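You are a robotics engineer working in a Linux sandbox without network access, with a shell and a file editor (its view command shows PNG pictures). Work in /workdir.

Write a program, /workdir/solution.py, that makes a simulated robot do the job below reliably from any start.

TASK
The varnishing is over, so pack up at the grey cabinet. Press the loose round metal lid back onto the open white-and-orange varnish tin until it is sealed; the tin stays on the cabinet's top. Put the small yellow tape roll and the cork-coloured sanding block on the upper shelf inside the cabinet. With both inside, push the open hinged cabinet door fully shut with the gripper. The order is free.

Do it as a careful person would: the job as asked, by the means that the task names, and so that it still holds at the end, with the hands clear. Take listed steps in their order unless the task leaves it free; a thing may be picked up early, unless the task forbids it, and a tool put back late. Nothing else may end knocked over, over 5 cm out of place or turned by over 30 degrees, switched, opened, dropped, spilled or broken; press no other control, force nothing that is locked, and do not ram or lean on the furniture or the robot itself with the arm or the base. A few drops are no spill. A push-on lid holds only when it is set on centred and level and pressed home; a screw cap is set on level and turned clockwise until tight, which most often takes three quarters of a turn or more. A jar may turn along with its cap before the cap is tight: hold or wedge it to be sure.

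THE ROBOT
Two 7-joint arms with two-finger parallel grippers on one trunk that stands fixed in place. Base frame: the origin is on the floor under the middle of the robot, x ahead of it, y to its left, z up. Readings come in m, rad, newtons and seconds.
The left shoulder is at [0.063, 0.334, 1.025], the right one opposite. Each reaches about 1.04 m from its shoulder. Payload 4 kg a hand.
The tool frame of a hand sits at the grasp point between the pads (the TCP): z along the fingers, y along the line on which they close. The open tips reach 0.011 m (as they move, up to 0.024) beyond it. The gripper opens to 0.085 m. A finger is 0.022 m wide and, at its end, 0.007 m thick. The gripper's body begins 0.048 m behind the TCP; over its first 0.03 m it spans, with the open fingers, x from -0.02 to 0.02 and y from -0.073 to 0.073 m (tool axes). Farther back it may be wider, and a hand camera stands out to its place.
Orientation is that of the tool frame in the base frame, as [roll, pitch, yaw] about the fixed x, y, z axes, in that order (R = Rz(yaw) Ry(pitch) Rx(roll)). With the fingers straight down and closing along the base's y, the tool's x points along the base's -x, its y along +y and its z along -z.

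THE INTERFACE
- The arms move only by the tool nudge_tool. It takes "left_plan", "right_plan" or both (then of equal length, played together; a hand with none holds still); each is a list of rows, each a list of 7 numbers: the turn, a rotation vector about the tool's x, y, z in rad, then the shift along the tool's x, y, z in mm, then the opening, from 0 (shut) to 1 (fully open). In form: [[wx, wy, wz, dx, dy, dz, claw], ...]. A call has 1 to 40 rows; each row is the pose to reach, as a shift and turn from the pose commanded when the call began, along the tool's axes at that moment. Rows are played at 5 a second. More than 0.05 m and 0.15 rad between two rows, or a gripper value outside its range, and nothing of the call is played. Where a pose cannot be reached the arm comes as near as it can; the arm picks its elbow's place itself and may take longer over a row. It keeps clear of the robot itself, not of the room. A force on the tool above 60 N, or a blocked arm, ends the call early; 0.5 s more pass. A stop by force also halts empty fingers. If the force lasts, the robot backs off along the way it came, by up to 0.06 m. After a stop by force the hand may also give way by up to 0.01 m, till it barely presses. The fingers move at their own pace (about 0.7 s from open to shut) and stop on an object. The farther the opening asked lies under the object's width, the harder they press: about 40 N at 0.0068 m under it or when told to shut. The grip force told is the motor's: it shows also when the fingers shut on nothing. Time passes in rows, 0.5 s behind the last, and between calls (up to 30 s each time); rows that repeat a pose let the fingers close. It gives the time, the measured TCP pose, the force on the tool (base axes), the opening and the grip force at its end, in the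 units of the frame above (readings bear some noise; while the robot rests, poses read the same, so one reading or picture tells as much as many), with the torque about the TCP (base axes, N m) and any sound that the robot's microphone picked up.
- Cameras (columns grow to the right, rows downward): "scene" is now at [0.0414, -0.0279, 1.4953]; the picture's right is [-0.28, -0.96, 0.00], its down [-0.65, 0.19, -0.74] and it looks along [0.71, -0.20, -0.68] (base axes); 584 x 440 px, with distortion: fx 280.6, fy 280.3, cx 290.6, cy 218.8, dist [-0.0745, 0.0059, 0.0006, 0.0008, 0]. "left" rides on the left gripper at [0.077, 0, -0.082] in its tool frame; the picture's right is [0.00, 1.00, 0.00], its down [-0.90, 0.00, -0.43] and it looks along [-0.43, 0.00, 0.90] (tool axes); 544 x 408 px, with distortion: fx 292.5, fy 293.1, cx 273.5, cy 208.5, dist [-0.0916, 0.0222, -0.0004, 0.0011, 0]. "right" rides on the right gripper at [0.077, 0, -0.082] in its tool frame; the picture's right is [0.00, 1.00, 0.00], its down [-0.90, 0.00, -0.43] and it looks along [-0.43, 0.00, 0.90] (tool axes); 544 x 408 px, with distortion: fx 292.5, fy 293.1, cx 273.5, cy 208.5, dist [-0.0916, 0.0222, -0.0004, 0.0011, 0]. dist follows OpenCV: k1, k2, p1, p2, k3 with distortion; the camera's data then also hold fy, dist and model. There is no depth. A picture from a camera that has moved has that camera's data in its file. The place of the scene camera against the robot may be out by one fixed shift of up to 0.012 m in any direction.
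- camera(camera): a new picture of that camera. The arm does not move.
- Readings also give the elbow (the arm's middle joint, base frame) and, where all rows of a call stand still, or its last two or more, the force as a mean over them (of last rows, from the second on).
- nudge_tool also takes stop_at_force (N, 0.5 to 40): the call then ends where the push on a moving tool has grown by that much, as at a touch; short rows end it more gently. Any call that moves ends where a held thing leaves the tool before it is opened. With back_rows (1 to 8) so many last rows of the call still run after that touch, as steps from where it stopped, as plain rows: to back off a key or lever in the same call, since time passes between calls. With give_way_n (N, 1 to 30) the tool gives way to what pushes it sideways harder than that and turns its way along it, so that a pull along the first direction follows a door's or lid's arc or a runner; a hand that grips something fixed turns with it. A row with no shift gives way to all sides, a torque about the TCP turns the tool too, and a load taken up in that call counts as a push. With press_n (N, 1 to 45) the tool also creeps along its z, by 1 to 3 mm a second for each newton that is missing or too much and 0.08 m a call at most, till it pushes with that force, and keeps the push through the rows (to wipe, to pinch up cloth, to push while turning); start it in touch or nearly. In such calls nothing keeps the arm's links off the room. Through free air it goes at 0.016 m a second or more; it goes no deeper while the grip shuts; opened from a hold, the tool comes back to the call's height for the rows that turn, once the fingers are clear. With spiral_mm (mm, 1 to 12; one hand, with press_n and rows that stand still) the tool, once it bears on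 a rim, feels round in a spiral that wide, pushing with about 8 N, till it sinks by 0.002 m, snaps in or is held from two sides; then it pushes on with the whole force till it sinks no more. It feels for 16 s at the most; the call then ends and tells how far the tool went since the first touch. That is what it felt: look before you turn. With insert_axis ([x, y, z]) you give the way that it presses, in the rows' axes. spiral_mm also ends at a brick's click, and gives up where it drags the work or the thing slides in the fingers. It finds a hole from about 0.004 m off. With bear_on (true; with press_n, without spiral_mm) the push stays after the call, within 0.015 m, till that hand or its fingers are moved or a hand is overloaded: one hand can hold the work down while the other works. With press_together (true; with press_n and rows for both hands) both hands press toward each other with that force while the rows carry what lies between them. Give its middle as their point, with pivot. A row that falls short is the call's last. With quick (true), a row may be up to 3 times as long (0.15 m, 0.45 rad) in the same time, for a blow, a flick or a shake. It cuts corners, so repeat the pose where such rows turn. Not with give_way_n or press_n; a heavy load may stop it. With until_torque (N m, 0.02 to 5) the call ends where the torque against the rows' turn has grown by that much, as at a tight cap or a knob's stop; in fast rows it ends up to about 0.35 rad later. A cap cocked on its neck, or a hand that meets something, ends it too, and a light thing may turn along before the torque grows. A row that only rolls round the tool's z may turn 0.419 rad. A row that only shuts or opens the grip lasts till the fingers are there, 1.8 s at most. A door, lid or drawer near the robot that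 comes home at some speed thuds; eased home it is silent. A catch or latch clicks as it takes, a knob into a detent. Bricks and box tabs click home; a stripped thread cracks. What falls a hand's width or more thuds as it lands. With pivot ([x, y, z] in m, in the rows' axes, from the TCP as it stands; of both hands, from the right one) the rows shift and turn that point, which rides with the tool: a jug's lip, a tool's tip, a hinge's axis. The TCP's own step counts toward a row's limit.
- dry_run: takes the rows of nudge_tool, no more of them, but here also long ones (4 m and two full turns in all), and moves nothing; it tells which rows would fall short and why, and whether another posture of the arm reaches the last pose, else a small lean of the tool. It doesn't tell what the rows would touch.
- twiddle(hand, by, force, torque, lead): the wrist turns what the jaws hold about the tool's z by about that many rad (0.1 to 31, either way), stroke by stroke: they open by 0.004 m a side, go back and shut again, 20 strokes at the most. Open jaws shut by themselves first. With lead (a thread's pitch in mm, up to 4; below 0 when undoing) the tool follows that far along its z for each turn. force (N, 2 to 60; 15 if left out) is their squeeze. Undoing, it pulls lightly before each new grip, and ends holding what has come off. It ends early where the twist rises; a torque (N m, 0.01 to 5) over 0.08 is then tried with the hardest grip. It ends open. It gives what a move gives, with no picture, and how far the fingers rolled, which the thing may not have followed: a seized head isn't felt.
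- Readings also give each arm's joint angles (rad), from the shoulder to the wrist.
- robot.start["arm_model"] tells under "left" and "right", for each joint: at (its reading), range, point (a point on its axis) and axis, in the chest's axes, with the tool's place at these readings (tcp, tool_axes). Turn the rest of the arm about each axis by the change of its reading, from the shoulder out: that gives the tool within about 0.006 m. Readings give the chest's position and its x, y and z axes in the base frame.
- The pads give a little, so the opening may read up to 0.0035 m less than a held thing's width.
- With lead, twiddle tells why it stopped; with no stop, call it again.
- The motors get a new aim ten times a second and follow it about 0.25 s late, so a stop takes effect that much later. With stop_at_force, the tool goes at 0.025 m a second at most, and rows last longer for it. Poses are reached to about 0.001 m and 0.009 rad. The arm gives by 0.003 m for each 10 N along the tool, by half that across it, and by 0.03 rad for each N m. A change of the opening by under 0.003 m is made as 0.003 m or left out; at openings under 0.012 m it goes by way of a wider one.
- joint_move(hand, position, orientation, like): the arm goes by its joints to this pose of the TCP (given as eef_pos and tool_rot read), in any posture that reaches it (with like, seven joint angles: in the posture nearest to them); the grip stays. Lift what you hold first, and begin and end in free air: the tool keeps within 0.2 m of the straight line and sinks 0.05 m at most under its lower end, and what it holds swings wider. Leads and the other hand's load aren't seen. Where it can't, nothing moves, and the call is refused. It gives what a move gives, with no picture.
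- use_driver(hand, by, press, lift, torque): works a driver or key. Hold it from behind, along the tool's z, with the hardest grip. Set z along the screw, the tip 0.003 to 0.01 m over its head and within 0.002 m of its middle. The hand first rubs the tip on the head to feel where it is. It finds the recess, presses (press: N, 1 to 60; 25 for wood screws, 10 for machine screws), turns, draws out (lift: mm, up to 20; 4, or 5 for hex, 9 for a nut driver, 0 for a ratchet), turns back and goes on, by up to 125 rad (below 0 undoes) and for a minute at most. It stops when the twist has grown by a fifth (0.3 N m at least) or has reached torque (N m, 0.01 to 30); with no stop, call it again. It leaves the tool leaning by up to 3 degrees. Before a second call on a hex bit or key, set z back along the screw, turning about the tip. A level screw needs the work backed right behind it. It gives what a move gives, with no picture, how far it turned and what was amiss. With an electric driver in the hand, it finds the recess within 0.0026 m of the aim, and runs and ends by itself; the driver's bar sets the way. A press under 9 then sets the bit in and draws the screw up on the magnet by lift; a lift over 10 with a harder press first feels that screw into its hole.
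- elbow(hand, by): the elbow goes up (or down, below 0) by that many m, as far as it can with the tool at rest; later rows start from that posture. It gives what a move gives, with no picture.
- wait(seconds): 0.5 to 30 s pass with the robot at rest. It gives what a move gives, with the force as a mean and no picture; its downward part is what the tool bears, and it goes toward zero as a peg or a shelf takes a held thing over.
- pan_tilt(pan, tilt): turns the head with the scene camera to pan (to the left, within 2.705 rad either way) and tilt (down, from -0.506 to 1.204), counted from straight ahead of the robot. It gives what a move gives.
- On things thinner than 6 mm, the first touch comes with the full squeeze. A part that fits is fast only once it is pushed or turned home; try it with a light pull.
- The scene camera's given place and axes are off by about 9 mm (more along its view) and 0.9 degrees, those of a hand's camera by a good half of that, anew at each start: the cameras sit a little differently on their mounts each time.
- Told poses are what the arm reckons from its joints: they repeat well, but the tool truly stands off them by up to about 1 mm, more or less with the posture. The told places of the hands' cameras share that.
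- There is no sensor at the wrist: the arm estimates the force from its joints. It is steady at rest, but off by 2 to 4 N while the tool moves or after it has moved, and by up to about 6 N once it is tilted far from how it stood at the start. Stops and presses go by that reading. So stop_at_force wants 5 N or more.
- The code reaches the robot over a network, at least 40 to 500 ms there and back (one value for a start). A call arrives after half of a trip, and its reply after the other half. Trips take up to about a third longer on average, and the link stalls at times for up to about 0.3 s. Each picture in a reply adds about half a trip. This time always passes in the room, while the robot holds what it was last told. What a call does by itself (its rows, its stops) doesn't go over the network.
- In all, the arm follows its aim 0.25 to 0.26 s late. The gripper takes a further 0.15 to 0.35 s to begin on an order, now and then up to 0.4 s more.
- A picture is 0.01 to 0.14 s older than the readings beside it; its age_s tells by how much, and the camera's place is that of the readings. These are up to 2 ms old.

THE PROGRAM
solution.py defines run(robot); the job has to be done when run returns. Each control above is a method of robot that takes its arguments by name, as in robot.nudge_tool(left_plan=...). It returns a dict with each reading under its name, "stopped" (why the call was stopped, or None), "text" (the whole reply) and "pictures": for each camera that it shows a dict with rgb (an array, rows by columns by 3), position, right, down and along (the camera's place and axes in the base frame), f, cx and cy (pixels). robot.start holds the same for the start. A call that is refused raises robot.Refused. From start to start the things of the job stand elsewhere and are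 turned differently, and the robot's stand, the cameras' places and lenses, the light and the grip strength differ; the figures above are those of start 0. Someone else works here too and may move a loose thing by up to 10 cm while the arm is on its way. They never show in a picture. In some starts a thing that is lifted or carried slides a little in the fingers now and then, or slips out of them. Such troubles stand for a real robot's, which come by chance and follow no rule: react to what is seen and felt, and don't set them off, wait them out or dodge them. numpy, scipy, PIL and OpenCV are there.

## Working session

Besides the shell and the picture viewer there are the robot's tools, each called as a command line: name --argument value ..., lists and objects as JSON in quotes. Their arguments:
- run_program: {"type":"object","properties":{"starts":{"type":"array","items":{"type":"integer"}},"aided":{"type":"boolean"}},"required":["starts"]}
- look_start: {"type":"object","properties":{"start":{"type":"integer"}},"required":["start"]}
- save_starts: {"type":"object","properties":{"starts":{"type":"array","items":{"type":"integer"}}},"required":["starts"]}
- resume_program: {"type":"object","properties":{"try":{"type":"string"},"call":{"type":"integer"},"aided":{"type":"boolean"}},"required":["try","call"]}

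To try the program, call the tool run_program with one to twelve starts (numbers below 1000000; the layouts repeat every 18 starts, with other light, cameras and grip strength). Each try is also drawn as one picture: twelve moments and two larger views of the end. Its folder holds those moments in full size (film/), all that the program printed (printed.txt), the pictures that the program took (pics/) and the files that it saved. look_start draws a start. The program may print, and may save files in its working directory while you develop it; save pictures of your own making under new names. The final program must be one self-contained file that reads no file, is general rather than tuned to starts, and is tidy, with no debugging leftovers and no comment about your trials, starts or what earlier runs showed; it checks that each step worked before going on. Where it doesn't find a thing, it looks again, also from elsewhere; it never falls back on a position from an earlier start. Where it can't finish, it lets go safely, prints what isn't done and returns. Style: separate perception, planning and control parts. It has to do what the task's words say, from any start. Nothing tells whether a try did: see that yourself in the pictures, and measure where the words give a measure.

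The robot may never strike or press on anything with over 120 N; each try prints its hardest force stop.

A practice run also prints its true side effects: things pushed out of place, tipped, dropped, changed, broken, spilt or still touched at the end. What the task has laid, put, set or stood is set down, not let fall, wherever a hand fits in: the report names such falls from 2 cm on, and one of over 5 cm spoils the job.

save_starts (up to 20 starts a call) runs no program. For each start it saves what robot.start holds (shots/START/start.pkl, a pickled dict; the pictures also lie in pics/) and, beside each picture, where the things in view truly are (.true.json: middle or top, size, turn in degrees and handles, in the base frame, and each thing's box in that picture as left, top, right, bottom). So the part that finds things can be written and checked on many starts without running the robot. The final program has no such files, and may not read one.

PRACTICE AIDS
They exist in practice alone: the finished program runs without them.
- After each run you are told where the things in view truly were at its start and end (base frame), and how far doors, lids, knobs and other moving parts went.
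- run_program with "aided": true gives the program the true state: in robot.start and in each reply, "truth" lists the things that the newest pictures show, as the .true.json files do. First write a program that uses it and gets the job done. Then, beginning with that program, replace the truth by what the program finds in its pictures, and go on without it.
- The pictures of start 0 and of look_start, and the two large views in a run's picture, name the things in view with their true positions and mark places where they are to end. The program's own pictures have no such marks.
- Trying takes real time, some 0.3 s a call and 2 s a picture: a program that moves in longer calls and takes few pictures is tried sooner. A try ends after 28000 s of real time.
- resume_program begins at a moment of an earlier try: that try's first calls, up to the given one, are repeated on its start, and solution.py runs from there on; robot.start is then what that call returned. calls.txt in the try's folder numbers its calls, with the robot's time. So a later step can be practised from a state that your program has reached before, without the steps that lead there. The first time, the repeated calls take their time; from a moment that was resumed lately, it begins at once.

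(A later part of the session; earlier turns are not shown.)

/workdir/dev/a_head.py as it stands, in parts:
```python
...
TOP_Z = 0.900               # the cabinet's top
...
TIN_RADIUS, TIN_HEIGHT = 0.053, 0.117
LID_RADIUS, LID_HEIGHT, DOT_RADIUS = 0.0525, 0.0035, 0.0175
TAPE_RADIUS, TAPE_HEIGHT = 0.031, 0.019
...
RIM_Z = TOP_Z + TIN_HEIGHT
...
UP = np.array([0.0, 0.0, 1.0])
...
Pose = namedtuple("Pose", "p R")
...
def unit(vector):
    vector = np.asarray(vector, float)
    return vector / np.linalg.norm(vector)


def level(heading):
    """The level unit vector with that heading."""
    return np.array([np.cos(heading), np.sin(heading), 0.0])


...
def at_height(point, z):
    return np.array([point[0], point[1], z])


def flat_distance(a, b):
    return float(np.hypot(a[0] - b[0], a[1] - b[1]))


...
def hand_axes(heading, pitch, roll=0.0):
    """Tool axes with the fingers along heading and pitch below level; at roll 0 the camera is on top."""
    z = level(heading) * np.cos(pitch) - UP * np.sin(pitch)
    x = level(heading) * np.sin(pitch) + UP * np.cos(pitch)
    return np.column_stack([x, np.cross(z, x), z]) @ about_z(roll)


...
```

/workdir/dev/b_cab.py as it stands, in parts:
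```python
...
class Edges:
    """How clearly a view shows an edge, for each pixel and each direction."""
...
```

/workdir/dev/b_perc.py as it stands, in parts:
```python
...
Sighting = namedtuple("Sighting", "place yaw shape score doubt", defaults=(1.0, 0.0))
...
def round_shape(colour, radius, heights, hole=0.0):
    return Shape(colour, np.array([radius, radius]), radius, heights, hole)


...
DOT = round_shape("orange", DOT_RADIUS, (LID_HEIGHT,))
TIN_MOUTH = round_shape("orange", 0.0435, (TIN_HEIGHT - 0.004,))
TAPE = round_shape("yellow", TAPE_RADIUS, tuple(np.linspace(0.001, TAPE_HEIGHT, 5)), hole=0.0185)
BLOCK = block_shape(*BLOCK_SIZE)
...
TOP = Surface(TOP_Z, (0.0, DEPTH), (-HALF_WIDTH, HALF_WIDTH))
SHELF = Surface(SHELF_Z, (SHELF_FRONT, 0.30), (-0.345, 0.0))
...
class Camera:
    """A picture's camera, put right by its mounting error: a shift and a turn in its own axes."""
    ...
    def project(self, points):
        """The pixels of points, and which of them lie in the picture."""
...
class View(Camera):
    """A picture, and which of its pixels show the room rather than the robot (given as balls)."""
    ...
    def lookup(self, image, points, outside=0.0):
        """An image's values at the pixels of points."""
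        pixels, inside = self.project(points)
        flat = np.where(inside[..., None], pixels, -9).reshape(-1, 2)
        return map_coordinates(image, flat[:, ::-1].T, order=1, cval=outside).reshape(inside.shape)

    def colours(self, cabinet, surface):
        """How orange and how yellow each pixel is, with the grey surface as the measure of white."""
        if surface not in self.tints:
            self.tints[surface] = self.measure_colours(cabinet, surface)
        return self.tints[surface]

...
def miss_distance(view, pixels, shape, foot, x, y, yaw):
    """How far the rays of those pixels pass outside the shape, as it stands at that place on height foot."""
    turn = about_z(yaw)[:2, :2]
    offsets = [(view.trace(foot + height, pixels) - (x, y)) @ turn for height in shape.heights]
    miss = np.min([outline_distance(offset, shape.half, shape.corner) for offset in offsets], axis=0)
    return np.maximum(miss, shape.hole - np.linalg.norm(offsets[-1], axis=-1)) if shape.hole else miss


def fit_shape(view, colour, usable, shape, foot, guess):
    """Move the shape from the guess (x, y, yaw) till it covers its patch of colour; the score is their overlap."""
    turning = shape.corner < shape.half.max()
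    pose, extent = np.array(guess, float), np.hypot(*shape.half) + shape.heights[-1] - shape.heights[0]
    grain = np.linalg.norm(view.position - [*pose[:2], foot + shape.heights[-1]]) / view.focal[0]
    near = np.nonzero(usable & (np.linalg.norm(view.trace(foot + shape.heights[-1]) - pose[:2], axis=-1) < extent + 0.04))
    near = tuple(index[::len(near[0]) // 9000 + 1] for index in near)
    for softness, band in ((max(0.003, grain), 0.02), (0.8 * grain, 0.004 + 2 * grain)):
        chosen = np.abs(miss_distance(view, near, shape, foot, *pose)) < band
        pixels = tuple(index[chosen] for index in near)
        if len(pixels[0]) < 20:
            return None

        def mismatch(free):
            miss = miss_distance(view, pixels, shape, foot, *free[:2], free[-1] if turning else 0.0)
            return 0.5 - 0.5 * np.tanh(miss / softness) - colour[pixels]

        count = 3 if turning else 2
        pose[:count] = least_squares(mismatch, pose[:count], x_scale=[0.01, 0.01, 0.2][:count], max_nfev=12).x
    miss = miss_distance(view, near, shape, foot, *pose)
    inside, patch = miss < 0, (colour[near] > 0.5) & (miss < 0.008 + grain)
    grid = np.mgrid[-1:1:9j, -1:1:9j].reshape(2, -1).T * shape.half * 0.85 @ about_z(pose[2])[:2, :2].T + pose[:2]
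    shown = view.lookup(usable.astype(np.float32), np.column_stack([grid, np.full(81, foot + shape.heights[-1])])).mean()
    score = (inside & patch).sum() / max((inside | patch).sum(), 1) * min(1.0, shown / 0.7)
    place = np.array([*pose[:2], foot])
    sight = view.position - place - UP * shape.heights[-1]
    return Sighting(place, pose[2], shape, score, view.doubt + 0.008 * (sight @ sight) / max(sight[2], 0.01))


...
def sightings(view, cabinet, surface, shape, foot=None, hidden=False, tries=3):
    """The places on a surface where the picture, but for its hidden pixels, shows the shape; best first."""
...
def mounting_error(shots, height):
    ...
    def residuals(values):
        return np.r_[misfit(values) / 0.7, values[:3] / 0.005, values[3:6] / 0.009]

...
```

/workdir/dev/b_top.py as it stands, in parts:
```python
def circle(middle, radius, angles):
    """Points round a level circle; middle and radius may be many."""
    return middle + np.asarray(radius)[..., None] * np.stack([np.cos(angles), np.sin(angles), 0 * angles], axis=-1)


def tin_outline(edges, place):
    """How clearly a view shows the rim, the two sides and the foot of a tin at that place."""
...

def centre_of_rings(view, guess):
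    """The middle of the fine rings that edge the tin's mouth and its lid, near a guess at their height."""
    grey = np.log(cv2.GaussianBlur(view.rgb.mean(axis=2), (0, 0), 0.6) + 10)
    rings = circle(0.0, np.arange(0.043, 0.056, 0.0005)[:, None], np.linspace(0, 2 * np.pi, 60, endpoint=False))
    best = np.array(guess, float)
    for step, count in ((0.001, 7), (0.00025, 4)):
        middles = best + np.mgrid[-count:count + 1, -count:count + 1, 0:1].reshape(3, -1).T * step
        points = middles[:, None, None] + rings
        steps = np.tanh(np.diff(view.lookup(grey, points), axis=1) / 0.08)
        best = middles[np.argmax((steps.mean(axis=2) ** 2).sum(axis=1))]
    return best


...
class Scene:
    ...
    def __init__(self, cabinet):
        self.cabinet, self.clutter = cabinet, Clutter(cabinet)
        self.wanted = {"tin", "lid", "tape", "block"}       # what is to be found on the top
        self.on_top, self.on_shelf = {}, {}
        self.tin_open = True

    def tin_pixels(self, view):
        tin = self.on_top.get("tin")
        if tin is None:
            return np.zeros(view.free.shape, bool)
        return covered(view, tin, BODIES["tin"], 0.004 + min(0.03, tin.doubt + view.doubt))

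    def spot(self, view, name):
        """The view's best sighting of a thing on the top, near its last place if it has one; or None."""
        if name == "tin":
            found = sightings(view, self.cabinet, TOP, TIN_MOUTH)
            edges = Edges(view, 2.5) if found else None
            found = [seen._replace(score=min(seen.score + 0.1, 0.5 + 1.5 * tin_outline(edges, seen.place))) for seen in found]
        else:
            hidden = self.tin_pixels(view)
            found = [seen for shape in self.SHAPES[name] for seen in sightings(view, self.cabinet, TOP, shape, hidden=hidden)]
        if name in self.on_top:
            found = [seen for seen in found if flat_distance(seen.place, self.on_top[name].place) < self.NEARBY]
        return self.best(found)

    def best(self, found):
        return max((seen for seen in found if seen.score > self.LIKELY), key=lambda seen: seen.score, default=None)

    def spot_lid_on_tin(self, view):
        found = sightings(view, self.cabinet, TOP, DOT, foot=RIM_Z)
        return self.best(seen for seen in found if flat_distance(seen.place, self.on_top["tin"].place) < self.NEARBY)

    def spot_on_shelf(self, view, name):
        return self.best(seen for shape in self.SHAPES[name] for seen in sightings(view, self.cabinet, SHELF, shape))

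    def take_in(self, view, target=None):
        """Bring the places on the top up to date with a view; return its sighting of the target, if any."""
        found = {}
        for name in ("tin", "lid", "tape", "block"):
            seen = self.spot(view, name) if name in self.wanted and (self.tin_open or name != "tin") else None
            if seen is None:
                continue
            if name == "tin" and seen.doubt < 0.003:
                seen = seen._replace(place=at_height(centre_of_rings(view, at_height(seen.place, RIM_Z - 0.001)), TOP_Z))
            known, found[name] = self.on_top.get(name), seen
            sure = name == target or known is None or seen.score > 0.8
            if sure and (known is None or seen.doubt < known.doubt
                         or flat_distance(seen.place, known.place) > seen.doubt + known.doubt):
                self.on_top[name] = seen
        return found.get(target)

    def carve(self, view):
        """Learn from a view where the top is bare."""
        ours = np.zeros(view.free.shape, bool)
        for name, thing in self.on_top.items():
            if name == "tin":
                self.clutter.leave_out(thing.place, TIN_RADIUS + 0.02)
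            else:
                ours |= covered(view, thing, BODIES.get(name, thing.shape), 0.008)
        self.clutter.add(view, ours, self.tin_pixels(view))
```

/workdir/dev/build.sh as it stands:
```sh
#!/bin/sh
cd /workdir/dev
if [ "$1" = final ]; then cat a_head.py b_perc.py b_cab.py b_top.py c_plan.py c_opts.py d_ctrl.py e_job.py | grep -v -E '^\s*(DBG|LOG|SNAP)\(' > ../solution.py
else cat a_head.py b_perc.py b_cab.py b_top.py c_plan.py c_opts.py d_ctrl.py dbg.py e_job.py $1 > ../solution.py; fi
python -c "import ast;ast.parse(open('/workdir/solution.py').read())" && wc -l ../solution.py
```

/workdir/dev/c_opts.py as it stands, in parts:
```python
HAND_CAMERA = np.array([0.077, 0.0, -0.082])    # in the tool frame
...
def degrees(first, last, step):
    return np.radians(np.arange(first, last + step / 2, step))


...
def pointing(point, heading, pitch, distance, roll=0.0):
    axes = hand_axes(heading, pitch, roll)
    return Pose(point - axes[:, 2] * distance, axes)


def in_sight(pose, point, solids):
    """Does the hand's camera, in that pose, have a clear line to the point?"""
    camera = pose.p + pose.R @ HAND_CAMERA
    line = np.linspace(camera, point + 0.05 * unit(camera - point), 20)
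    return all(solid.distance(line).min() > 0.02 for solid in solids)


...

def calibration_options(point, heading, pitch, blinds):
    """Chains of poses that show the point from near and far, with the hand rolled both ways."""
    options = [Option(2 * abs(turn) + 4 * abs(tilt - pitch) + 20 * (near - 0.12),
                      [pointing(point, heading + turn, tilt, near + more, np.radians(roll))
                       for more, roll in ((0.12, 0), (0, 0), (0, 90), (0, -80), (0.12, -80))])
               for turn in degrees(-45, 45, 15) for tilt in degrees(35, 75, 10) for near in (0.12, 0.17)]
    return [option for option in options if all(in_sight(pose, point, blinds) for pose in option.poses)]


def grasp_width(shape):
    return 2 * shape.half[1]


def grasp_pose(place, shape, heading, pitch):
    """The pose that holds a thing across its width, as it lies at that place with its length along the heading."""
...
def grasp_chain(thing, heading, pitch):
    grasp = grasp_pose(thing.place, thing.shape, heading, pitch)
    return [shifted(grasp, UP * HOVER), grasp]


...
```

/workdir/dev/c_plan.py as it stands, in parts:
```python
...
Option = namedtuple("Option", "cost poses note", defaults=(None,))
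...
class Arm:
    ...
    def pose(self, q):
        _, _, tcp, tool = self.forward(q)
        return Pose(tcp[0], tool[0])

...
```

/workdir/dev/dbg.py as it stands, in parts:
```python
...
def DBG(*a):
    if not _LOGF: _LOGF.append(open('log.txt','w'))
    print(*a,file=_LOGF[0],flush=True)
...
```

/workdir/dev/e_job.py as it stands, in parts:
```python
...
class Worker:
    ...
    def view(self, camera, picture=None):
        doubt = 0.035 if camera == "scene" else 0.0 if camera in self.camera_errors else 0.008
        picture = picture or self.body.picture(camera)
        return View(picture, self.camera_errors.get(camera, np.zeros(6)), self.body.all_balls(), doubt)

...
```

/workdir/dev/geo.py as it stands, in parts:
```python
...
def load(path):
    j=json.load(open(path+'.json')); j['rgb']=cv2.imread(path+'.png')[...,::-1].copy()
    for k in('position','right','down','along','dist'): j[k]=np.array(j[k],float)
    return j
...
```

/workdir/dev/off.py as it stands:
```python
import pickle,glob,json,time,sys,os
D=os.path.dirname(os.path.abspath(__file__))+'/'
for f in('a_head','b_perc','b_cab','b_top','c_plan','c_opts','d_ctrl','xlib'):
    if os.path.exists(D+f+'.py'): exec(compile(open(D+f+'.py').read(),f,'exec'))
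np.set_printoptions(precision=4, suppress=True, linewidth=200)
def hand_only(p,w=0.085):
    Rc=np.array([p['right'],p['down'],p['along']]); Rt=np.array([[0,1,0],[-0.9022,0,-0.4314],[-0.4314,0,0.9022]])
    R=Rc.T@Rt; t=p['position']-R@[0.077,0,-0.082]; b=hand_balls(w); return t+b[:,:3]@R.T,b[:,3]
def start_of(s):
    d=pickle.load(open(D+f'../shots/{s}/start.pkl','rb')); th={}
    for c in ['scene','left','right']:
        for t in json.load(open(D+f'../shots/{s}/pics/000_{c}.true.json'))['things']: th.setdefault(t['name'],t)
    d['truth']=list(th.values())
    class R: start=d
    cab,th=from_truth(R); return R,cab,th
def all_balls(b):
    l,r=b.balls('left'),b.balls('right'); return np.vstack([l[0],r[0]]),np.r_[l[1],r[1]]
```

```bash
cd /workdir/dev; cat > t14.py <<'E'
from off import *
from geo import load
R,cab,th=start_of(2); e=np.array([0.0022,-0.0031,0.0011,0.0037,-0.0031,-0.001]); obs=[]
files=sorted(glob.glob('../runs/011_start2/pics/0[0-6]*_right.json'))[1:]
for f in files:
    p=load(f[:-5]); v=View(p,e,hand_only(p))
    for k,sh in(('lid',DOT),('insulating tape',TAPE)):
        for g in sightings(v,cab,TOP,sh):
            if flat_distance(g.place,th[k]['centre'])<0.02 and g.score>0.7:
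                t=UP*(sh.heights[-1]); obs.append((p,v.project(g.place+t)[0],at_height(th[k]['centre'],0.9)+t))
res=lambda x:np.concatenate([Camera(p,x).project(X)[0]-px for p,px,X,*_ in obs])
x=least_squares(res,e,x_scale=0.005,loss='soft_l1').x; print(x)
ims=[]
for f in files:
    p=load(f[:-5]); v=View(p,x,hand_only(p)); out=f[-14:-11]
    c=v.colours(cab,TOP)['yellow']; T=at_height(th['insulating tape']['centre'],0.9)
    if not v.project(T)[1]: continue
    for r,h in((0.031,0.0185),(0.030,0.0185),(0.031,0.017),(0.031,0.016),(0.031,0.020)):
        g=fit_shape(v,c,v.free,round_shape('yellow',r,TAPE.heights,h),0.9,(*T[:2],0))
        if g: out+='  %.2f(%.1f %.1f)'%(g.score,*((g.place-T)[:2]*1000))
    print(out)
    if f[-14:-11] in('054','058','062','026'):
        px=v.project(T+UP*.01)[0].astype(int); m=miss_distance(v,...,TAPE,0.9,*T[:2],0)<0
        im=np.vstack([np.pad(a,((90,90),(90,90),(0,0)))[px[1]:px[1]+180,px[0]:px[0]+180] for a in(p['rgb'][...,::-1],(np.dstack([m,c,c*0])*255).astype('u1'))]); ims.append(im)
cv2.imwrite('/tmp/a.png',cv2.resize(np.hstack(ims),None,fx=2,fy=2))
E
python t14.py
```

```text
[ 0.0028 -0.0046  0.0111 -0.0003  0.0015 -0.0057]
005  0.91(0.0 0.3)  0.86(0.0 0.3)  0.87(0.3 0.4)  0.84(0.4 0.5)  0.92(-0.0 0.3)
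007  0.90(0.1 0.2)  0.84(0.1 0.3)  0.84(0.1 0.2)  0.81(0.1 0.3)  0.93(-0.0 0.2)
010  0.92(-0.2 -0.5)  0.89(-0.8 -0.5)  0.87(-0.2 -0.5)  0.84(-0.2 -0.4)  0.94(-0.1 -0.5)
013  0.94(-1.0 -0.7)  0.89(-1.3 -0.9)  0.90(-0.9 -0.7)  0.87(-0.8 -0.7)  0.92(-0.9 -0.7)
015  0.90(-1.1 -0.8)  0.86(-1.3 -0.9)  0.89(-1.0 -0.9)  0.86(-0.9 -0.8)  0.89(-0.9 -0.8)
018  0.92(0.4 0.2)  0.89(0.2 0.4)  0.88(0.3 0.3)  0.87(0.3 0.3)  0.89(0.5 0.3)
021  0.89(0.5 0.7)  0.83(0.2 0.7)  0.83(0.4 1.0)  0.80(0.4 1.1)  0.90(0.5 0.6)
023  0.90(-0.6 0.0)  0.83(-0.4 -0.2)  0.85(-0.5 -0.0)  0.82(-0.5 0.1)  0.95(-0.6 0.0)
026  0.89(0.1 0.1)  0.82(-0.1 0.0)  0.82(0.1 0.1)  0.79(0.1 0.3)  0.96(0.1 0.1)
028  0.90(-0.1 -0.0)  0.85(-0.2 -0.0)  0.86(0.1 -0.0)  0.82(0.0 -0.0)  0.95(-0.2 -0.1)
032  0.90(0.3 0.5)  0.82(0.5 0.5)  0.84(0.4 0.3)  0.80(0.3 0.5)  0.96(0.2 0.4)
035  0.90(-0.3 0.2)  0.85(-0.2 0.0)  0.86(-0.0 0.1)  0.82(-0.2 0.2)  0.94(-0.4 0.1)
038  0.91(0.1 0.1)  0.83(0.4 0.2)  0.84(0.0 0.2)  0.81(0.1 0.2)  0.96(0.0 0.1)
041  0.92(-0.2 0.1)  0.87(-0.1 0.2)  0.88(-0.1 -0.1)  0.84(-0.0 0.0)  0.97(-0.3 0.0)
044  0.88(0.0 0.1)  0.82(-0.2 -0.1)  0.82(-0.0 0.1)  0.79(0.1 0.2)  0.96(-0.1 0.0)
046  0.92(-0.2 0.4)  0.86(-0.1 0.2)  0.85(0.1 0.3)  0.83(-0.1 0.3)  0.96(-0.3 0.3)
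049  0.89(0.0 0.1)  0.81(-0.1 0.4)  0.83(0.0 0.0)  0.79(0.0 0.1)  0.96(0.1 0.1)
052  0.90(-0.3 0.5)  0.85(-0.2 0.4)  0.85(-0.1 0.5)  0.82(-0.1 0.5)  0.95(-0.3 0.5)
054  0.87(-0.4 0.8)  0.79(-0.5 0.6)  0.81(0.4 0.7)  0.77(0.1 0.7)  0.91(-0.3 0.6)
058  0.88(0.5 0.1)  0.81(-0.1 0.4)  0.82(0.5 0.2)  0.78(0.4 0.3)  0.95(0.4 0.2)
062  0.86(0.0 0.5)  0.78(-0.3 0.1)  0.79(0.1 0.5)  0.75(0.1 0.3)  0.92(0.1 0.8)
```

View /tmp/a.png

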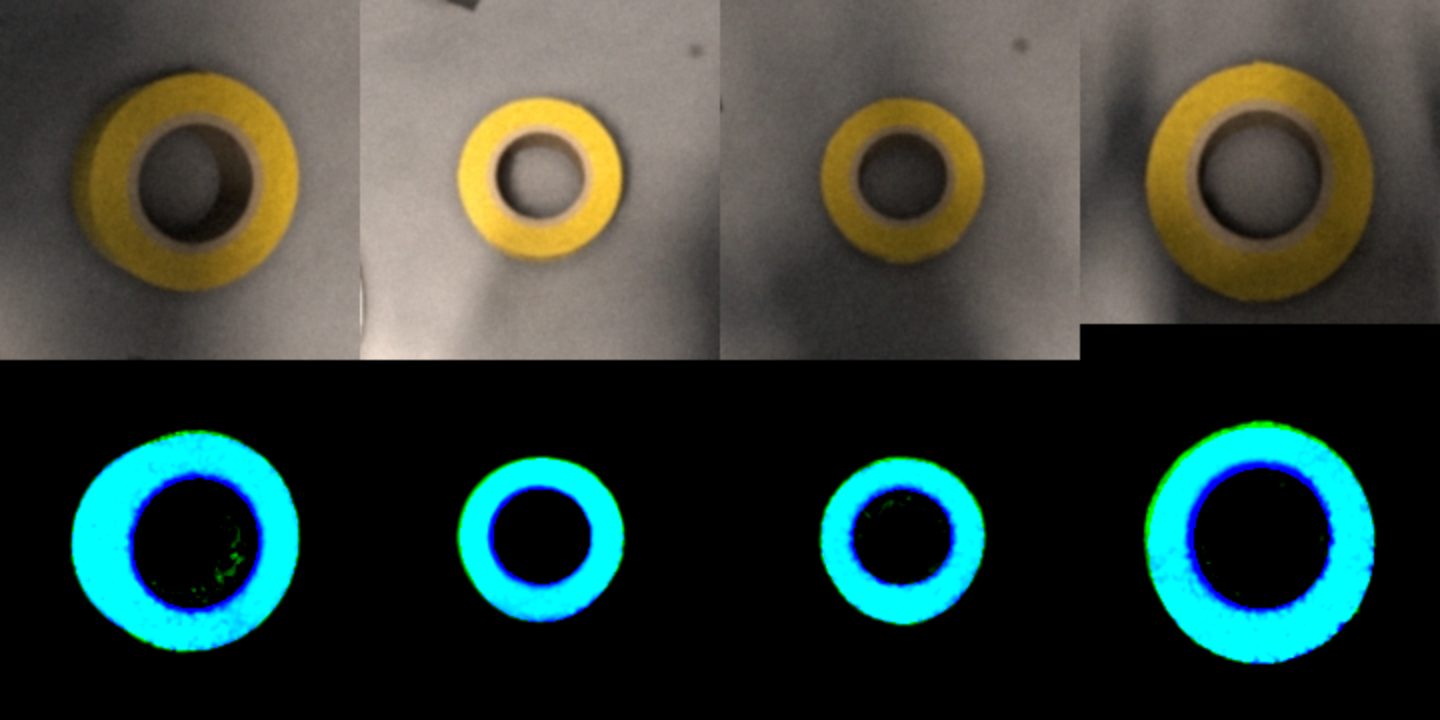

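```bash
cd /workdir/dev; sed -i 's/hole=0.0185)/hole=0.020)/' b_perc.py; cat > t15.py <<'E'
from off import *
from geo import load
base=load('../runs/011_start2/pics/005_right'); rng=np.random.default_rng(1)
Rt=np.array([[0,1,0],[-0.9022,0,-0.4314],[-0.4314,0,0.9022]])
def pic(pose):
    d=dict(base); d['position']=pose.p+pose.R@HAND_CAMERA; d['right'],d['down'],d['along']=Rt@pose.R.T; return d
def noisy(pose): return Pose(pose.p+rng.normal(size=3)*0.0004,pose.R@Rotation.from_rotvec(rng.normal(size=3)*0.001).as_matrix())
P=np.array([0.5,0,0.9035])
def pose_of(off,roll,pitch): 
    R=hand_axes(0,pitch,A(roll)); return Pose(P-R@np.array(off),R)
tests=[grasp_chain(Sighting(at_height(P,0.9),0,TAPE),0,A(p))[0] for p in(30,50)]+[pointing(P,0,0.9,0.14),Pose(P-hand_axes(0,0.9)@[0,0.12,0.15],hand_axes(0,0.9))]
def hit(cam,px):
    f=lambda xy:cam.project(np.r_[xy,P[2]])[0]-px
    return least_squares(f,P[:2],x_scale=0.01).x
def fit(shots,sig):
    def mis(v): return np.concatenate([Camera(p,v[:6]).project(np.r_[v[6:],P[2]])[0]-px for p,px in shots])
    return least_squares(lambda v:np.r_[mis(v)/0.7,v[:6]/sig],np.r_[np.zeros(6),P[:2]],x_scale=0.005).x[:6]
sig=np.array([0.004,0.004,0.008,0.009,0.009,0.009])
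designs={'old':[((0,0,.24),0),((0,0,.12),0),((0,0,.12),90),((0,0,.12),-80),((0,0,.24),-80)],
 'side':[((0,0,.24),0),((0,.09,.12),0),((0,-.09,.12),0),((0,0,.12),90),((0,0,.12),-80),((0,0,.24),-80)],
 'side2':[((0,0,.24),0),((0,.08,.12),0),((0,-.08,.12),0),((0,0,.12),-80),((0,0,.24),-80)],
 'side3':[((0,0,.24),0),((0,.09,.12),0),((0,-.09,.12),0),((-.06,0,.10),0),((0,0,.12),-80),((0,0,.24),-80)],
 'side4':[((0,0,.24),0),((0,.09,.12),0),((0,-.09,.12),0),((-.06,0,.10),0),((0,0,.12),80),((0,0,.12),-80)],
 'noroll':[((0,0,.24),0),((0,.09,.12),0),((0,-.09,.12),0),((-.06,0,.10),0),((0.06,0,.12),0)],
 'roll45':[((0,0,.24),0),((0,.09,.12),0),((0,-.09,.12),0),((-.06,0,.10),0),((0,0,.12),45),((0,0,.12),-45)],
}
for name,des in designs.items():
  for pitch in(0.75,0.95):
    E=[];X=[]
    for k in range(25):
        e=rng.normal(size=6)*[.003,.003,.006,.005,.005,.005]; shots=[]
        for off,roll in des:
            po=pose_of(off,roll,pitch); px,ok=Camera(pic(noisy(po)),e).project(P); assert ok
            shots.append((pic(po),px+rng.normal(size=2)*0.3))
        x=fit(shots,sig); X.append(x-e)
        E.append([np.linalg.norm(hit(Camera(pic(t),x),Camera(pic(t),e).project(P)[0])-P[:2]) for t in tests])
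    print(name,pitch,np.round(np.sqrt(np.mean(np.square(E),0))*1000,2),np.round(np.sqrt(np.mean(np.square(X),0))*1000,1))
E
python t15.py
```

```text
old 0.75 [2.38 1.71 0.42 2.47] [1.  1.  4.8 5.3 3.8 3.8]
old 0.95 [2.13 1.55 0.45 2.13] [1.1 0.8 4.3 3.7 4.  4.1]
side 0.75 [0.79 0.66 0.41 0.73] [1.  1.  0.9 4.2 3.7 3.4]
side 0.95 [0.77 0.67 0.49 0.67] [1.  0.8 0.8 3.1 3.3 3. ]
side2 0.75 [0.83 0.74 0.55 0.78] [1.2 0.8 0.8 3.1 4.  3.3]
side2 0.95 [0.62 0.56 0.51 0.75] [0.9 0.8 0.8 2.9 3.  2.4]
side3 0.75 [0.84 0.74 0.53 0.76] [0.8 1.1 1.  4.1 2.9 2.7]
side3 0.95 [0.69 0.64 0.51 0.73] [1.2 1.1 0.7 3.7 4.7 2.4]
side4 0.75 [0.57 0.49 0.46 0.69] [0.7 1.  0.7 4.2 3.4 2.8]
side4 0.95 [0.59 0.51 0.39 0.66] [0.7 1.1 0.9 4.2 3.  2.7]
noroll 0.75 [4.28 4.18 4.04 4.11] [2.2 3.2 1.4 3.2 3.8 2.2]
noroll 0.95 [4.1  4.09 4.18 4.11] [2.8 3.  0.8 3.6 4.1 2.2]
roll45 0.75 [0.93 0.82 0.63 0.96] [1.  0.9 0.9 3.6 4.  2.5]
roll45 0.95 [0.82 0.75 0.69 0.98] [0.9 0.9 0.8 3.6 3.6 3. ]
```

```bash
cd /workdir/dev; cat > t16.py <<'E'
from off import *
from geo import load
def rings_score(view, guess):
    grey = np.log(cv2.GaussianBlur(view.rgb.mean(axis=2), (0, 0), 0.6) + 10)
    rings = circle(0.0, np.arange(0.043, 0.056, 0.0005)[:, None], np.linspace(0, 2 * np.pi, 60, endpoint=False))
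    best = np.array(guess, float)
    for step, count in ((0.001, 7), (0.00025, 4)):
        middles = best + np.mgrid[-count:count + 1, -count:count + 1, 0:1].reshape(3, -1).T * step
        points = middles[:, None, None] + rings
        steps = np.tanh(np.diff(view.lookup(grey, points), axis=1) / 0.08)
        sc=(steps.mean(axis=2) ** 2).sum(axis=1)
        best = middles[np.argmax(sc)]
    return best, sc.max()
rng=np.random.default_rng(0)
def test(tag,v,L):
    if not v.project(L)[1]: return
    g=[g for g in sightings(v,cab,TOP,DOT) if flat_distance(g.place,L)<0.02]
    b,s=rings_score(v,L+[0.002,0.002,0])
    F=[rings_score(v,L+level(rng.uniform(0,7))*rng.uniform(0.014,0.1))[1] for k in range(4)]
    print(tag,'dist %.2f'%np.linalg.norm(v.position-L),'pitch %.0f'%np.degrees(np.arcsin(unit(v.position-L)[2])),'dot',g and (round(g[0].score,2),np.round((g[0].place-L)[:2]*1000,1)),'rings',np.round((b-L)[:2]*1000,1),round(s,2),'false',np.round(F,2))
R,cab,th=start_of(2); x=np.array([ 0.0028,-0.0046,0.0111,-0.0003,0.0015,-0.0057]); L=at_height(th['lid']['centre'],0.903)
for f in sorted(glob.glob('../runs/011_start2/pics/0*_right.json'))[1:]:
    if f[-14:-11] in ('032','035','038','041','044','046','049'): continue
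    p=load(f[:-5]); test(f[-14:-11],View(p,x,hand_only(p)),L)
errs=pickle.load(open('errs.pkl','rb'))
for s in errs:
    d=pickle.load(open(f'../runs/010_start{s}/data.pkl','rb')); R,cab,th=start_of(s); L=at_height(th['lid']['centre'],0.903)
    for n in('cal0','cal1','cal2','tape','block'):
        p=d[n][0]; test(f'{s}{n}',View(p,errs[s],hand_only(p)),L)
E
python t16.py
```

```text
005 dist 0.37 pitch 68 dot (np.float64(0.92), array([-0.5, -0.7])) rings [2.  2.5] 0.72 false [0.02 0.26 0.02 0.02]
007 dist 0.25 pitch 74 dot (np.float64(0.87), array([-0.1, -0.3])) rings [-2. -2.] 1.42 false [0.2  0.7  0.23 0.05]
010 dist 0.25 pitch 52 dot (np.float64(0.93), array([ 0.3, -1.9])) rings [-0.5 -3.8] 0.86 false [0.04 0.02 0.04 0.06]
013 dist 0.25 pitch 55 dot (np.float64(0.92), array([-1.3, -1.2])) rings [-3.  -3.5] 0.89 false [0.11 0.1  0.07 0.06]
015 dist 0.37 pitch 56 dot (np.float64(0.97), array([-1.8, -1.7])) rings [0.8 0. ] 0.82 false [0.07 0.02 0.03 0.01]
021 dist 0.41 pitch 53 dot (np.float64(0.82), array([ 1.4, -0.9])) rings [ 1.  -2.3] 1.27 false [0.25 0.23 0.05 0.01]
023 dist 0.22 pitch 74 dot (np.float64(0.86), array([-0.2, -0.6])) rings [-2.5 -2.3] 1.47 false [0.04 0.04 0.2  0.09]
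026 dist 0.21 pitch 60 dot [] rings [-0.5  0. ] 2.05 false [0.09 0.22 0.15 0.06]
028 dist 0.22 pitch 74 dot (np.float64(0.86), array([ 0.2, -0.4])) rings [-2.2 -2.5] 1.46 false [0.02 0.04 0.12 0.2 ]
052 dist 0.22 pitch 74 dot (np.float64(0.86), array([ 0.1, -0.1])) rings [-2. -2.] 1.36 false [0.15 0.18 0.17 0.03]
054 dist 0.26 pitch 63 dot [] rings [ 0.  -1.3] 1.48 false [0.12 0.24 0.04 0.09]
058 dist 0.25 pitch 71 dot (np.float64(0.74), array([0.8, 0.3])) rings [-1.8 -0.5] 1.67 false [0.14 0.25 0.26 0.09]
087 dist 0.26 pitch 70 dot (np.float64(0.86), array([-0.9,  0.4])) rings [-1.5  1.3] 0.65 false [0.11 0.13 0.19 0.13]
090 dist 0.27 pitch 64 dot (np.float64(0.87), array([-0.4,  0.6])) rings [-2.2  1. ] 1.09 false [0.03 0.22 0.01 0.09]
093 dist 0.40 pitch 54 dot (np.float64(0.81), array([ 1.5, -0.6])) rings [ 1.2 -1.5] 0.93 false [0.22 0.08 0.33 0.12]
095 dist 0.23 pitch 74 dot (np.float64(0.86), array([-0.1,  0.3])) rings [-2.  -1.8] 1.4 false [0.15 0.01 0.05 0.03]
097 dist 0.21 pitch 59 dot [] rings [0.  0.8] 1.71 false [0.15 0.01 0.04 0.04]
0cal0 dist 0.33 pitch 69 dot (np.float64(0.9), array([ 0.3, -1.3])) rings [-2.2 -1.5] 0.87 false [0.04 0.   0.05 0.02]
0cal1 dist 0.22 pitch 76 dot (np.float64(0.87), array([ 0.3, -1.1])) rings [-1.2 -1.5] 1.59 false [0.1  0.01 0.07 0.02]
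0cal2 dist 0.22 pitch 49 dot (np.float64(0.91), array([ 0.1, -2. ])) rings [2.8 1. ] 1.12 false [0.1  0.14 0.07 0.15]
0tape dist 0.31 pitch 56 dot [] rings [ 0.8 -2.2] 0.36 false [0.11 0.   0.23 0.02]
0block dist 0.33 pitch 56 dot [] rings [ 0.  -4.2] 0.38 false [0.41 0.15 0.05 0.07]
13cal0 dist 0.33 pitch 68 dot (np.float64(0.9), array([ 1.3, -1.3])) rings [-0.8 -3.3] 0.85 false [0.07 0.01 0.01 0.01]
13cal1 dist 0.22 pitch 75 dot (np.float64(0.84), array([ 1.6, -0.6])) rings [-1.  -2.5] 1.4 false [0.09 0.09 0.11 0.02]
13cal2 dist 0.22 pitch 50 dot (np.float64(0.86), array([ 1., -1.])) rings [ 0.8 -3.5] 1.01 false [0.24 0.01 0.01 0.01]
13block dist 0.38 pitch 49 dot (np.float64(0.94), array([-2.7,  3.2])) rings [-1.2  6.5] 0.65 false [0.04 0.1  0.17 0.13]
15cal0 dist 0.33 pitch 68 dot (np.float64(0.91), array([-0.4,  0.1])) rings [-2.5 -1.3] 1.14 false [0.04 0.04 0.02 0.01]
15cal1 dist 0.22 pitch 75 dot (np.float64(0.86), array([ 0.4, -0.1])) rings [-1. -1.] 1.35 false [0.02 0.03 0.04 0.16]
15cal2 dist 0.22 pitch 50 dot (np.float64(0.89), array([-0.5, -0.5])) rings [-1.2 -3. ] 1.15 false [0.02 0.25 0.1  0.16]
15tape dist 0.28 pitch 67 dot (np.float64(0.9), array([0.1, 1. ])) rings [-2.8  0.8] 1.17 false [0.3  0.01 0.03 0.12]
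15block dist 0.37 pitch 47 dot (np.float64(0.96), array([-1. ,  2.3])) rings [-2.8  3.8] 0.46 false [0.06 0.01 0.01 0.02]
17cal0 dist 0.33 pitch 68 dot (np.float64(0.89), array([0.3, 0.3])) rings [-1.5 -1.5] 1.13 false [0.02 0.19 0.02 0.07]
17cal1 dist 0.22 pitch 75 dot (np.float64(0.86), array([-0.1,  0.7])) rings [-0.8 -0.5] 1.58 false [0.03 0.13 0.04 0.04]
17cal2 dist 0.22 pitch 50 dot (np.float64(0.9), array([ 0.4, -0.4])) rings [ 0.  -2.5] 1.22 false [0.27 0.2  0.33 0.08]
17block dist 0.31 pitch 61 dot (np.float64(0.93), array([0.1, 0.9])) rings [-0.8  0.5] 0.86 false [0.01 0.03 0.08 0.04]
3cal0 dist 0.33 pitch 68 dot (np.float64(0.88), array([0.4, 0.3])) rings [-2.  0.] 1.21 false [0.06 0.   0.01 0.07]
3cal1 dist 0.21 pitch 76 dot (np.float64(0.85), array([ 0.6, -0.7])) rings [-1.5  0. ] 1.58 false [0.1  0.07 0.07 0.19]
3cal2 dist 0.21 pitch 50 dot (np.float64(0.89), array([ 0.1, -0.3])) rings [-2.  -1.5] 1.08 false [0.17 0.06 0.01 0.02]
3block dist 0.30 pitch 70 dot (np.float64(0.9), array([1.4, 1.2])) rings [-0.8  2.5] 0.66 false [0.18 0.25 0.05 0.11]
6cal0 dist 0.33 pitch 69 dot (np.float64(0.88), array([0.4, 0.6])) rings [-2.   0.5] 1.18 false [0.04 0.03 0.03 0.06]
6cal1 dist 0.22 pitch 77 dot (np.float64(0.82), array([1. , 0.7])) rings [-1.   0.5] 1.63 false [0.09 0.1  0.04 0.02]
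6cal2 dist 0.22 pitch 50 dot (np.float64(0.89), array([-0.1, -0. ])) rings [-1.  -1.5] 1.22 false [0.12 0.04 0.2  0.08]
6tape dist 0.26 pitch 83 dot (np.float64(0.74), array([ 2.3, -0.1])) rings [-0.5  0.5] 1.89 false [0.11 0.04 0.07 0.07]
6block dist 0.30 pitch 64 dot (np.float64(0.49), array([3.2, 1.1])) rings [10. -2.] 0.29 false [0.05 0.12 0.02 0.19]
7cal0 dist 0.33 pitch 68 dot (np.float64(0.92), array([ 0.7, -0.1])) rings [-1. -2.] 1.01 false [0.04 0.01 0.04 0.13]
7cal1 dist 0.21 pitch 76 dot (np.float64(0.87), array([ 1.1, -0.3])) rings [-1.2 -2. ] 1.56 false [0.03 0.17 0.82 0.06]
7cal2 dist 0.21 pitch 50 dot (np.float64(0.91), array([ 0.7, -1. ])) rings [ 0.5 -2.8] 1.07 false [0.16 0.23 0.1  0.08]
7block dist 0.30 pitch 69 dot (np.float64(0.88), array([1. , 0.4])) rings [3.5 4. ] 0.42 false [0.01 0.03 0.03 0.04]
```

```bash
cd /workdir/dev; cat > t17.py <<'E'
from off import *
from geo import load
R,cab,th=start_of(2); x=np.array([ 0.0028,-0.0046,0.0111,-0.0003,0.0015,-0.0057]); L=at_height(th['lid']['centre'],0.903)
for f in ('005','007','010','013','023','095'):
    p=load(f'../runs/011_start2/pics/{f}_right'); v=View(p,x,hand_only(p))
    print(f,[round(sightings(v,cab,TOP,round_shape('orange',r,(LID_HEIGHT,)))[0].score,2) for r in(0.0155,0.016,0.0165,0.017,0.0175)])
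errs=pickle.load(open('errs.pkl','rb'))
for s in errs:
    d=pickle.load(open(f'../runs/010_start{s}/data.pkl','rb')); R,cab,th=start_of(s)
    p=d['cal1'][0]; v=View(p,errs[s],hand_only(p))
    print(s,[round(sightings(v,cab,TOP,round_shape('orange',r,(LID_HEIGHT,)))[0].score,2) for r in(0.0155,0.016,0.0165,0.017,0.0175)])
E
python t17.py | sed 's/np.float64//g'; cat t11.py
```

```text
005 [(0.86), (0.91), (0.97), (0.98), (0.92)]
007 [(0.89), (0.97), (0.98), (0.92), (0.87)]
010 [(0.87), (0.92), (0.97), (0.97), (0.93)]
013 [(0.86), (0.91), (0.97), (0.98), (0.92)]
023 [(0.92), (0.96), (0.97), (0.92), (0.86)]
095 [(0.91), (0.96), (0.98), (0.92), (0.86)]
0 [(0.92), (0.97), (0.96), (0.91), (0.87)]
13 [(0.95), (1.0), (0.94), (0.88), (0.84)]
15 [(0.91), (0.97), (0.98), (0.91), (0.86)]
17 [(0.9), (0.96), (0.98), (0.9), (0.86)]
3 [(0.93), (0.99), (0.96), (0.9), (0.85)]
6 [(0.96), (0.99), (0.93), (0.88), (0.82)]
7 [(0.91), (0.96), (0.96), (0.92), (0.87)]
from off import *
def setup(s):
    R,cab,th=start_of(s); b=Body(R)
    if 'lid' not in th: th['lid']=dict(centre=cab.place([0.062,0.085,0.9]),yaw=0)
    T={n:Sighting(at_height(th[k]['centre'],0.9),A(th[k]['yaw']),sh,1,0.002) for n,k,sh in(('tin','wood varnish tin',TIN_MOUTH),('lid','lid',DOT),('tape','insulating tape',TAPE),('block','sanding block',BLOCK))}
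    return R,cab,b,T
if __name__=='__main__':
  for s in map(int,sys.argv[1:]):
    R,cab,b,T=setup(s); t0=time.time()
    other={'left':'right','right':'left'}
    base=furniture(cab); door=door_solids(cab,cab.door); th=lambda *ex:[thing_solid(n,t) for n,t in T.items() if n not in ex]
    q={h:b.posture(h) for h in HANDS}
    def balls(h): m,r=b.arms[h].balls(q[h],hand_balls(0.085)); return m[0],r
    def P(h,solids,opening,options,**kw):
        pl=Planner(b.arms[h],q[h],balls(other[h]),solids,opening,**kw).plans(options); return pl[0] if pl else None
    f=lambda p:'%.1f'%p.cost if p else '--'
    park={h:P(h,base+door+th(),0.085,parking_options(h)) for h in HANDS}; q['left']=park['left'].first
    out=['park',f(park['left']),f(park['right'])]
    lid=T['lid']; out+=['push',f(P('right',base+door+th('lid'),0.04,lid_push_options(cab,lid,th('lid')),touch=('top',)))]
    lid2=lid._replace(place=lid.place-cab.inward*(cab.local(lid.place)[0]-LID_AT_EDGE))
    for roll in (A(90),A(-90)):
        out+=['pinch',f(P('right',base+door+th('lid'),0.04,pinch_options(cab,lid2,[roll]),touch=('top','left half')))]
        p=P('right',base+door+th('lid'),0.03,set_on_options(cab,T['tin'],roll),touch=('tin',),load=LID_LOAD); out+=[f(p)]
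        if p: H=p.note
    out+=['V',f(P('right',base+door+th('lid'),0.06,centring_options(T['tin'],H,0),touch=('tin',)))]
    out+=['press',f(P('right',base+door+th('lid'),0.0,press_options(T['tin'].place,heading_of(T['tin'].place-b.arms['right'].shoulder)),touch=('tin',)))]
    sw=[x for a in np.linspace(DOOR_AJAR,cab.door,14) for x in door_solids(cab,a)]
    out+=['swing',f(P('right',base+sw+th('lid'),0,door_swing_options(cab),touch=('door',)))]
    c2=Cabinet(*cab.origin[:2],cab.yaw,DOOR_AJAR)
    out+=['home',f(P('right',base+door_solids(cab,0)+th('lid'),0,door_home_options(c2),touch=('door',)))]
    print(s,*out)
    for h in('right','left'):
        if h=='left': q['right']=park['right'].first
        out=[h,'shelf']+[f(P(h,base+door,0.085,shelf_options(cab,BLOCK,p),touch=('shelf',),load=load_balls(BLOCK,p))) for p in GRASP_PITCHES]
        for n in('tape','block'):
            out+=['|',n]+[f(P(h,base+door+th(n,'lid'),0.085,grasp_options(T[n],[p],heading_of(T[n].place-b.arms[h].shoulder)),touch=('top',))) for p in GRASP_PITCHES]
        print('    ',*out,round(time.time()-t0),flush=True)
```

```bash
cd /workdir/dev; python - <<'E'
import re
def sub(f,a,b,n=1):
    s=open(f).read(); assert s.count(a)>=1,(f,a); open(f,'w').write(s.replace(a,b) if n==0 else s.replace(a,b,n))
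sub('a_head.py','0.0525, 0.0035, 0.0175','0.0525, 0.0035, 0.0163')
sub('b_perc.py','values[:3] / 0.005, values[3:6] / 0.009]','values[:6] / [0.004, 0.004, 0.008, 0.009, 0.009, 0.009]]')
sub('b_perc.py','''    return Sighting(place, pose[2], shape, score, view.doubt + 0.008 * (sight @ sight) / max(sight[2], 0.01))''',
'''    doubt = view.doubt + 0.008 * (sight @ sight) / max(sight[2], 0.01) + 0.02 * (1 - shown)
    return Sighting(place, pose[2], shape, score, doubt)''')
sub('b_top.py','''def centre_of_rings(view, guess):
    """The middle of the fine rings that edge the tin's mouth and its lid, near a guess at their height."""''','''def centre_of_rings(view, guess):
    """The middle of the fine rings that edge the tin's mouth or its lid, near a guess at their height; and their clearness."""''')
sub('b_top.py','''        best = middles[np.argmax((steps.mean(axis=2) ** 2).sum(axis=1))]
    return best
''','''        clearness = (steps.mean(axis=2) ** 2).sum(axis=1)
        best = middles[np.argmax(clearness)]
    return best, clearness.max()
''')
s=open('b_top.py').read()
a=s.index('    def spot(self, view, name):'); b=s.index('    def carve(self, view):')
s=s[:a]+'''    def spot(self, view, name):
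        """The view's best sighting of a thing on the top, near its last place if it has one; or None."""
        if name == "tin":
            found = sightings(view, self.cabinet, TOP, TIN_MOUTH)
            edges = Edges(view, 2.5) if found else None
            found = [seen._replace(score=min(seen.score + 0.1, 0.5 + 1.5 * tin_outline(edges, seen.place))) for seen in found]
        else:
            hidden = self.tin_pixels(view)
            found = [seen for shape in self.SHAPES[name] for seen in sightings(view, self.cabinet, TOP, shape, hidden=hidden)]
        if name in self.on_top:
            found = [seen for seen in found if flat_distance(seen.place, self.on_top[name].place) < self.NEARBY]
        return self.best(found)

    def best(self, found):
        return max((seen for seen in found if seen.score > self.LIKELY), key=lambda seen: seen.score, default=None)

    def spot_lid_on_tin(self, view):
        found = sightings(view, self.cabinet, TOP, DOT, foot=RIM_Z)
        return self.best(seen for seen in found if flat_distance(seen.place, self.on_top["tin"].place) < self.NEARBY)

    def spot_on_shelf(self, view, name):
        return self.best(seen for shape in self.SHAPES[name] for seen in sightings(view, self.cabinet, SHELF, shape))

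    def shows_lid_at(self, view, place):
        """Does the lid lie at that place? Its rings tell even where glare hides its dot."""
        middle, clearness = centre_of_rings(view, place + UP * LID_HEIGHT)
        return clearness > 1.0 and flat_distance(middle, place) < 0.006

    def take_in(self, view, target=None):
        """Bring the places on the top up to date with a view; return its sighting of the target, if any."""
        found = {}
        for name in ("tin", "lid", "tape", "block"):
            seen = self.spot(view, name) if name in self.wanted else None
            if seen is None:
                continue
            if name == "tin" and seen.doubt < 0.003:
                seen = seen._replace(place=at_height(centre_of_rings(view, at_height(seen.place, RIM_Z - 0.001))[0], TOP_Z))
            known, found[name] = self.on_top.get(name), seen
            if name == target or known is None or (seen.score > 0.8 and (
                    seen.doubt < known.doubt or flat_distance(seen.place, known.place) > seen.doubt + known.doubt)):
                self.on_top[name] = seen
        return found.get(target)

'''+s[b:]
s=s.replace("        self.tin_open = True\n","")
open('b_top.py','w').write(s)
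s=open('c_opts.py').read()
a=s.index('def calibration_options'); b=s.index('def grasp_width')
s=s[:a]+'''def calibration_options(point, heading, pitch, blinds):
    """Chains of poses that show the point from near and far, at both sides of the picture, and with the hand rolled."""
    def chain(heading, pitch, near, roll):
        aside = 0.65 * near * level(heading + np.pi / 2)
        return [pointing(point, heading, pitch, near + 0.12),
                pointing(point + aside, heading, pitch, near), pointing(point - aside, heading, pitch, near),
                pointing(point, heading, pitch, near, roll), pointing(point, heading, pitch, near + 0.12, roll)]

    options = [Option(2 * abs(turn) + 4 * abs(tilt - pitch) + 20 * (near - 0.13), chain(heading + turn, tilt, near, roll))
               for turn in degrees(-45, 45, 15) for tilt in degrees(35, 65, 10) for near in (0.13, 0.19) for roll in (-1.5, 1.5)]
    return [option for option in options if all(in_sight(pose, point, blinds) for pose in option.poses)]


'''+s[b:]
open('c_opts.py','w').write(s)
E
cat >> dbg.py <<'E'
_DN=[0]
def DUMP(w,why=''):
    s=w.scene
    if s is None: return
    c=s.cabinet; _DN[0]+=1
    T=lambda d:{n:(t.place,t.yaw,tuple(t.shape),t.score,t.doubt) for n,t in d.items()}
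    pickle.dump(dict(cab=(*c.origin[:2],c.yaw,c.door),shown=s.clutter.shown.astype('u1'),marked=s.clutter.marked.astype('u1'),on_top=T(s.on_top),on_shelf=T(s.on_shelf),wanted=s.wanted,hand=w.hand,errors=w.camera_errors,
        readings={k:v for k,v in w.body.readings.items() if k not in('pictures','truth')},model=w.body.robot.start['arm_model'],claw=w.body.claw),open('dump%d.pkl'%_DN[0],'wb'))
    DBG('DUMP',_DN[0],why)
E
sed -i 's/(DBG|LOG|SNAP)/(DBG|LOG|SNAP|DUMP)/' build.sh
```

```text
(no output)
```

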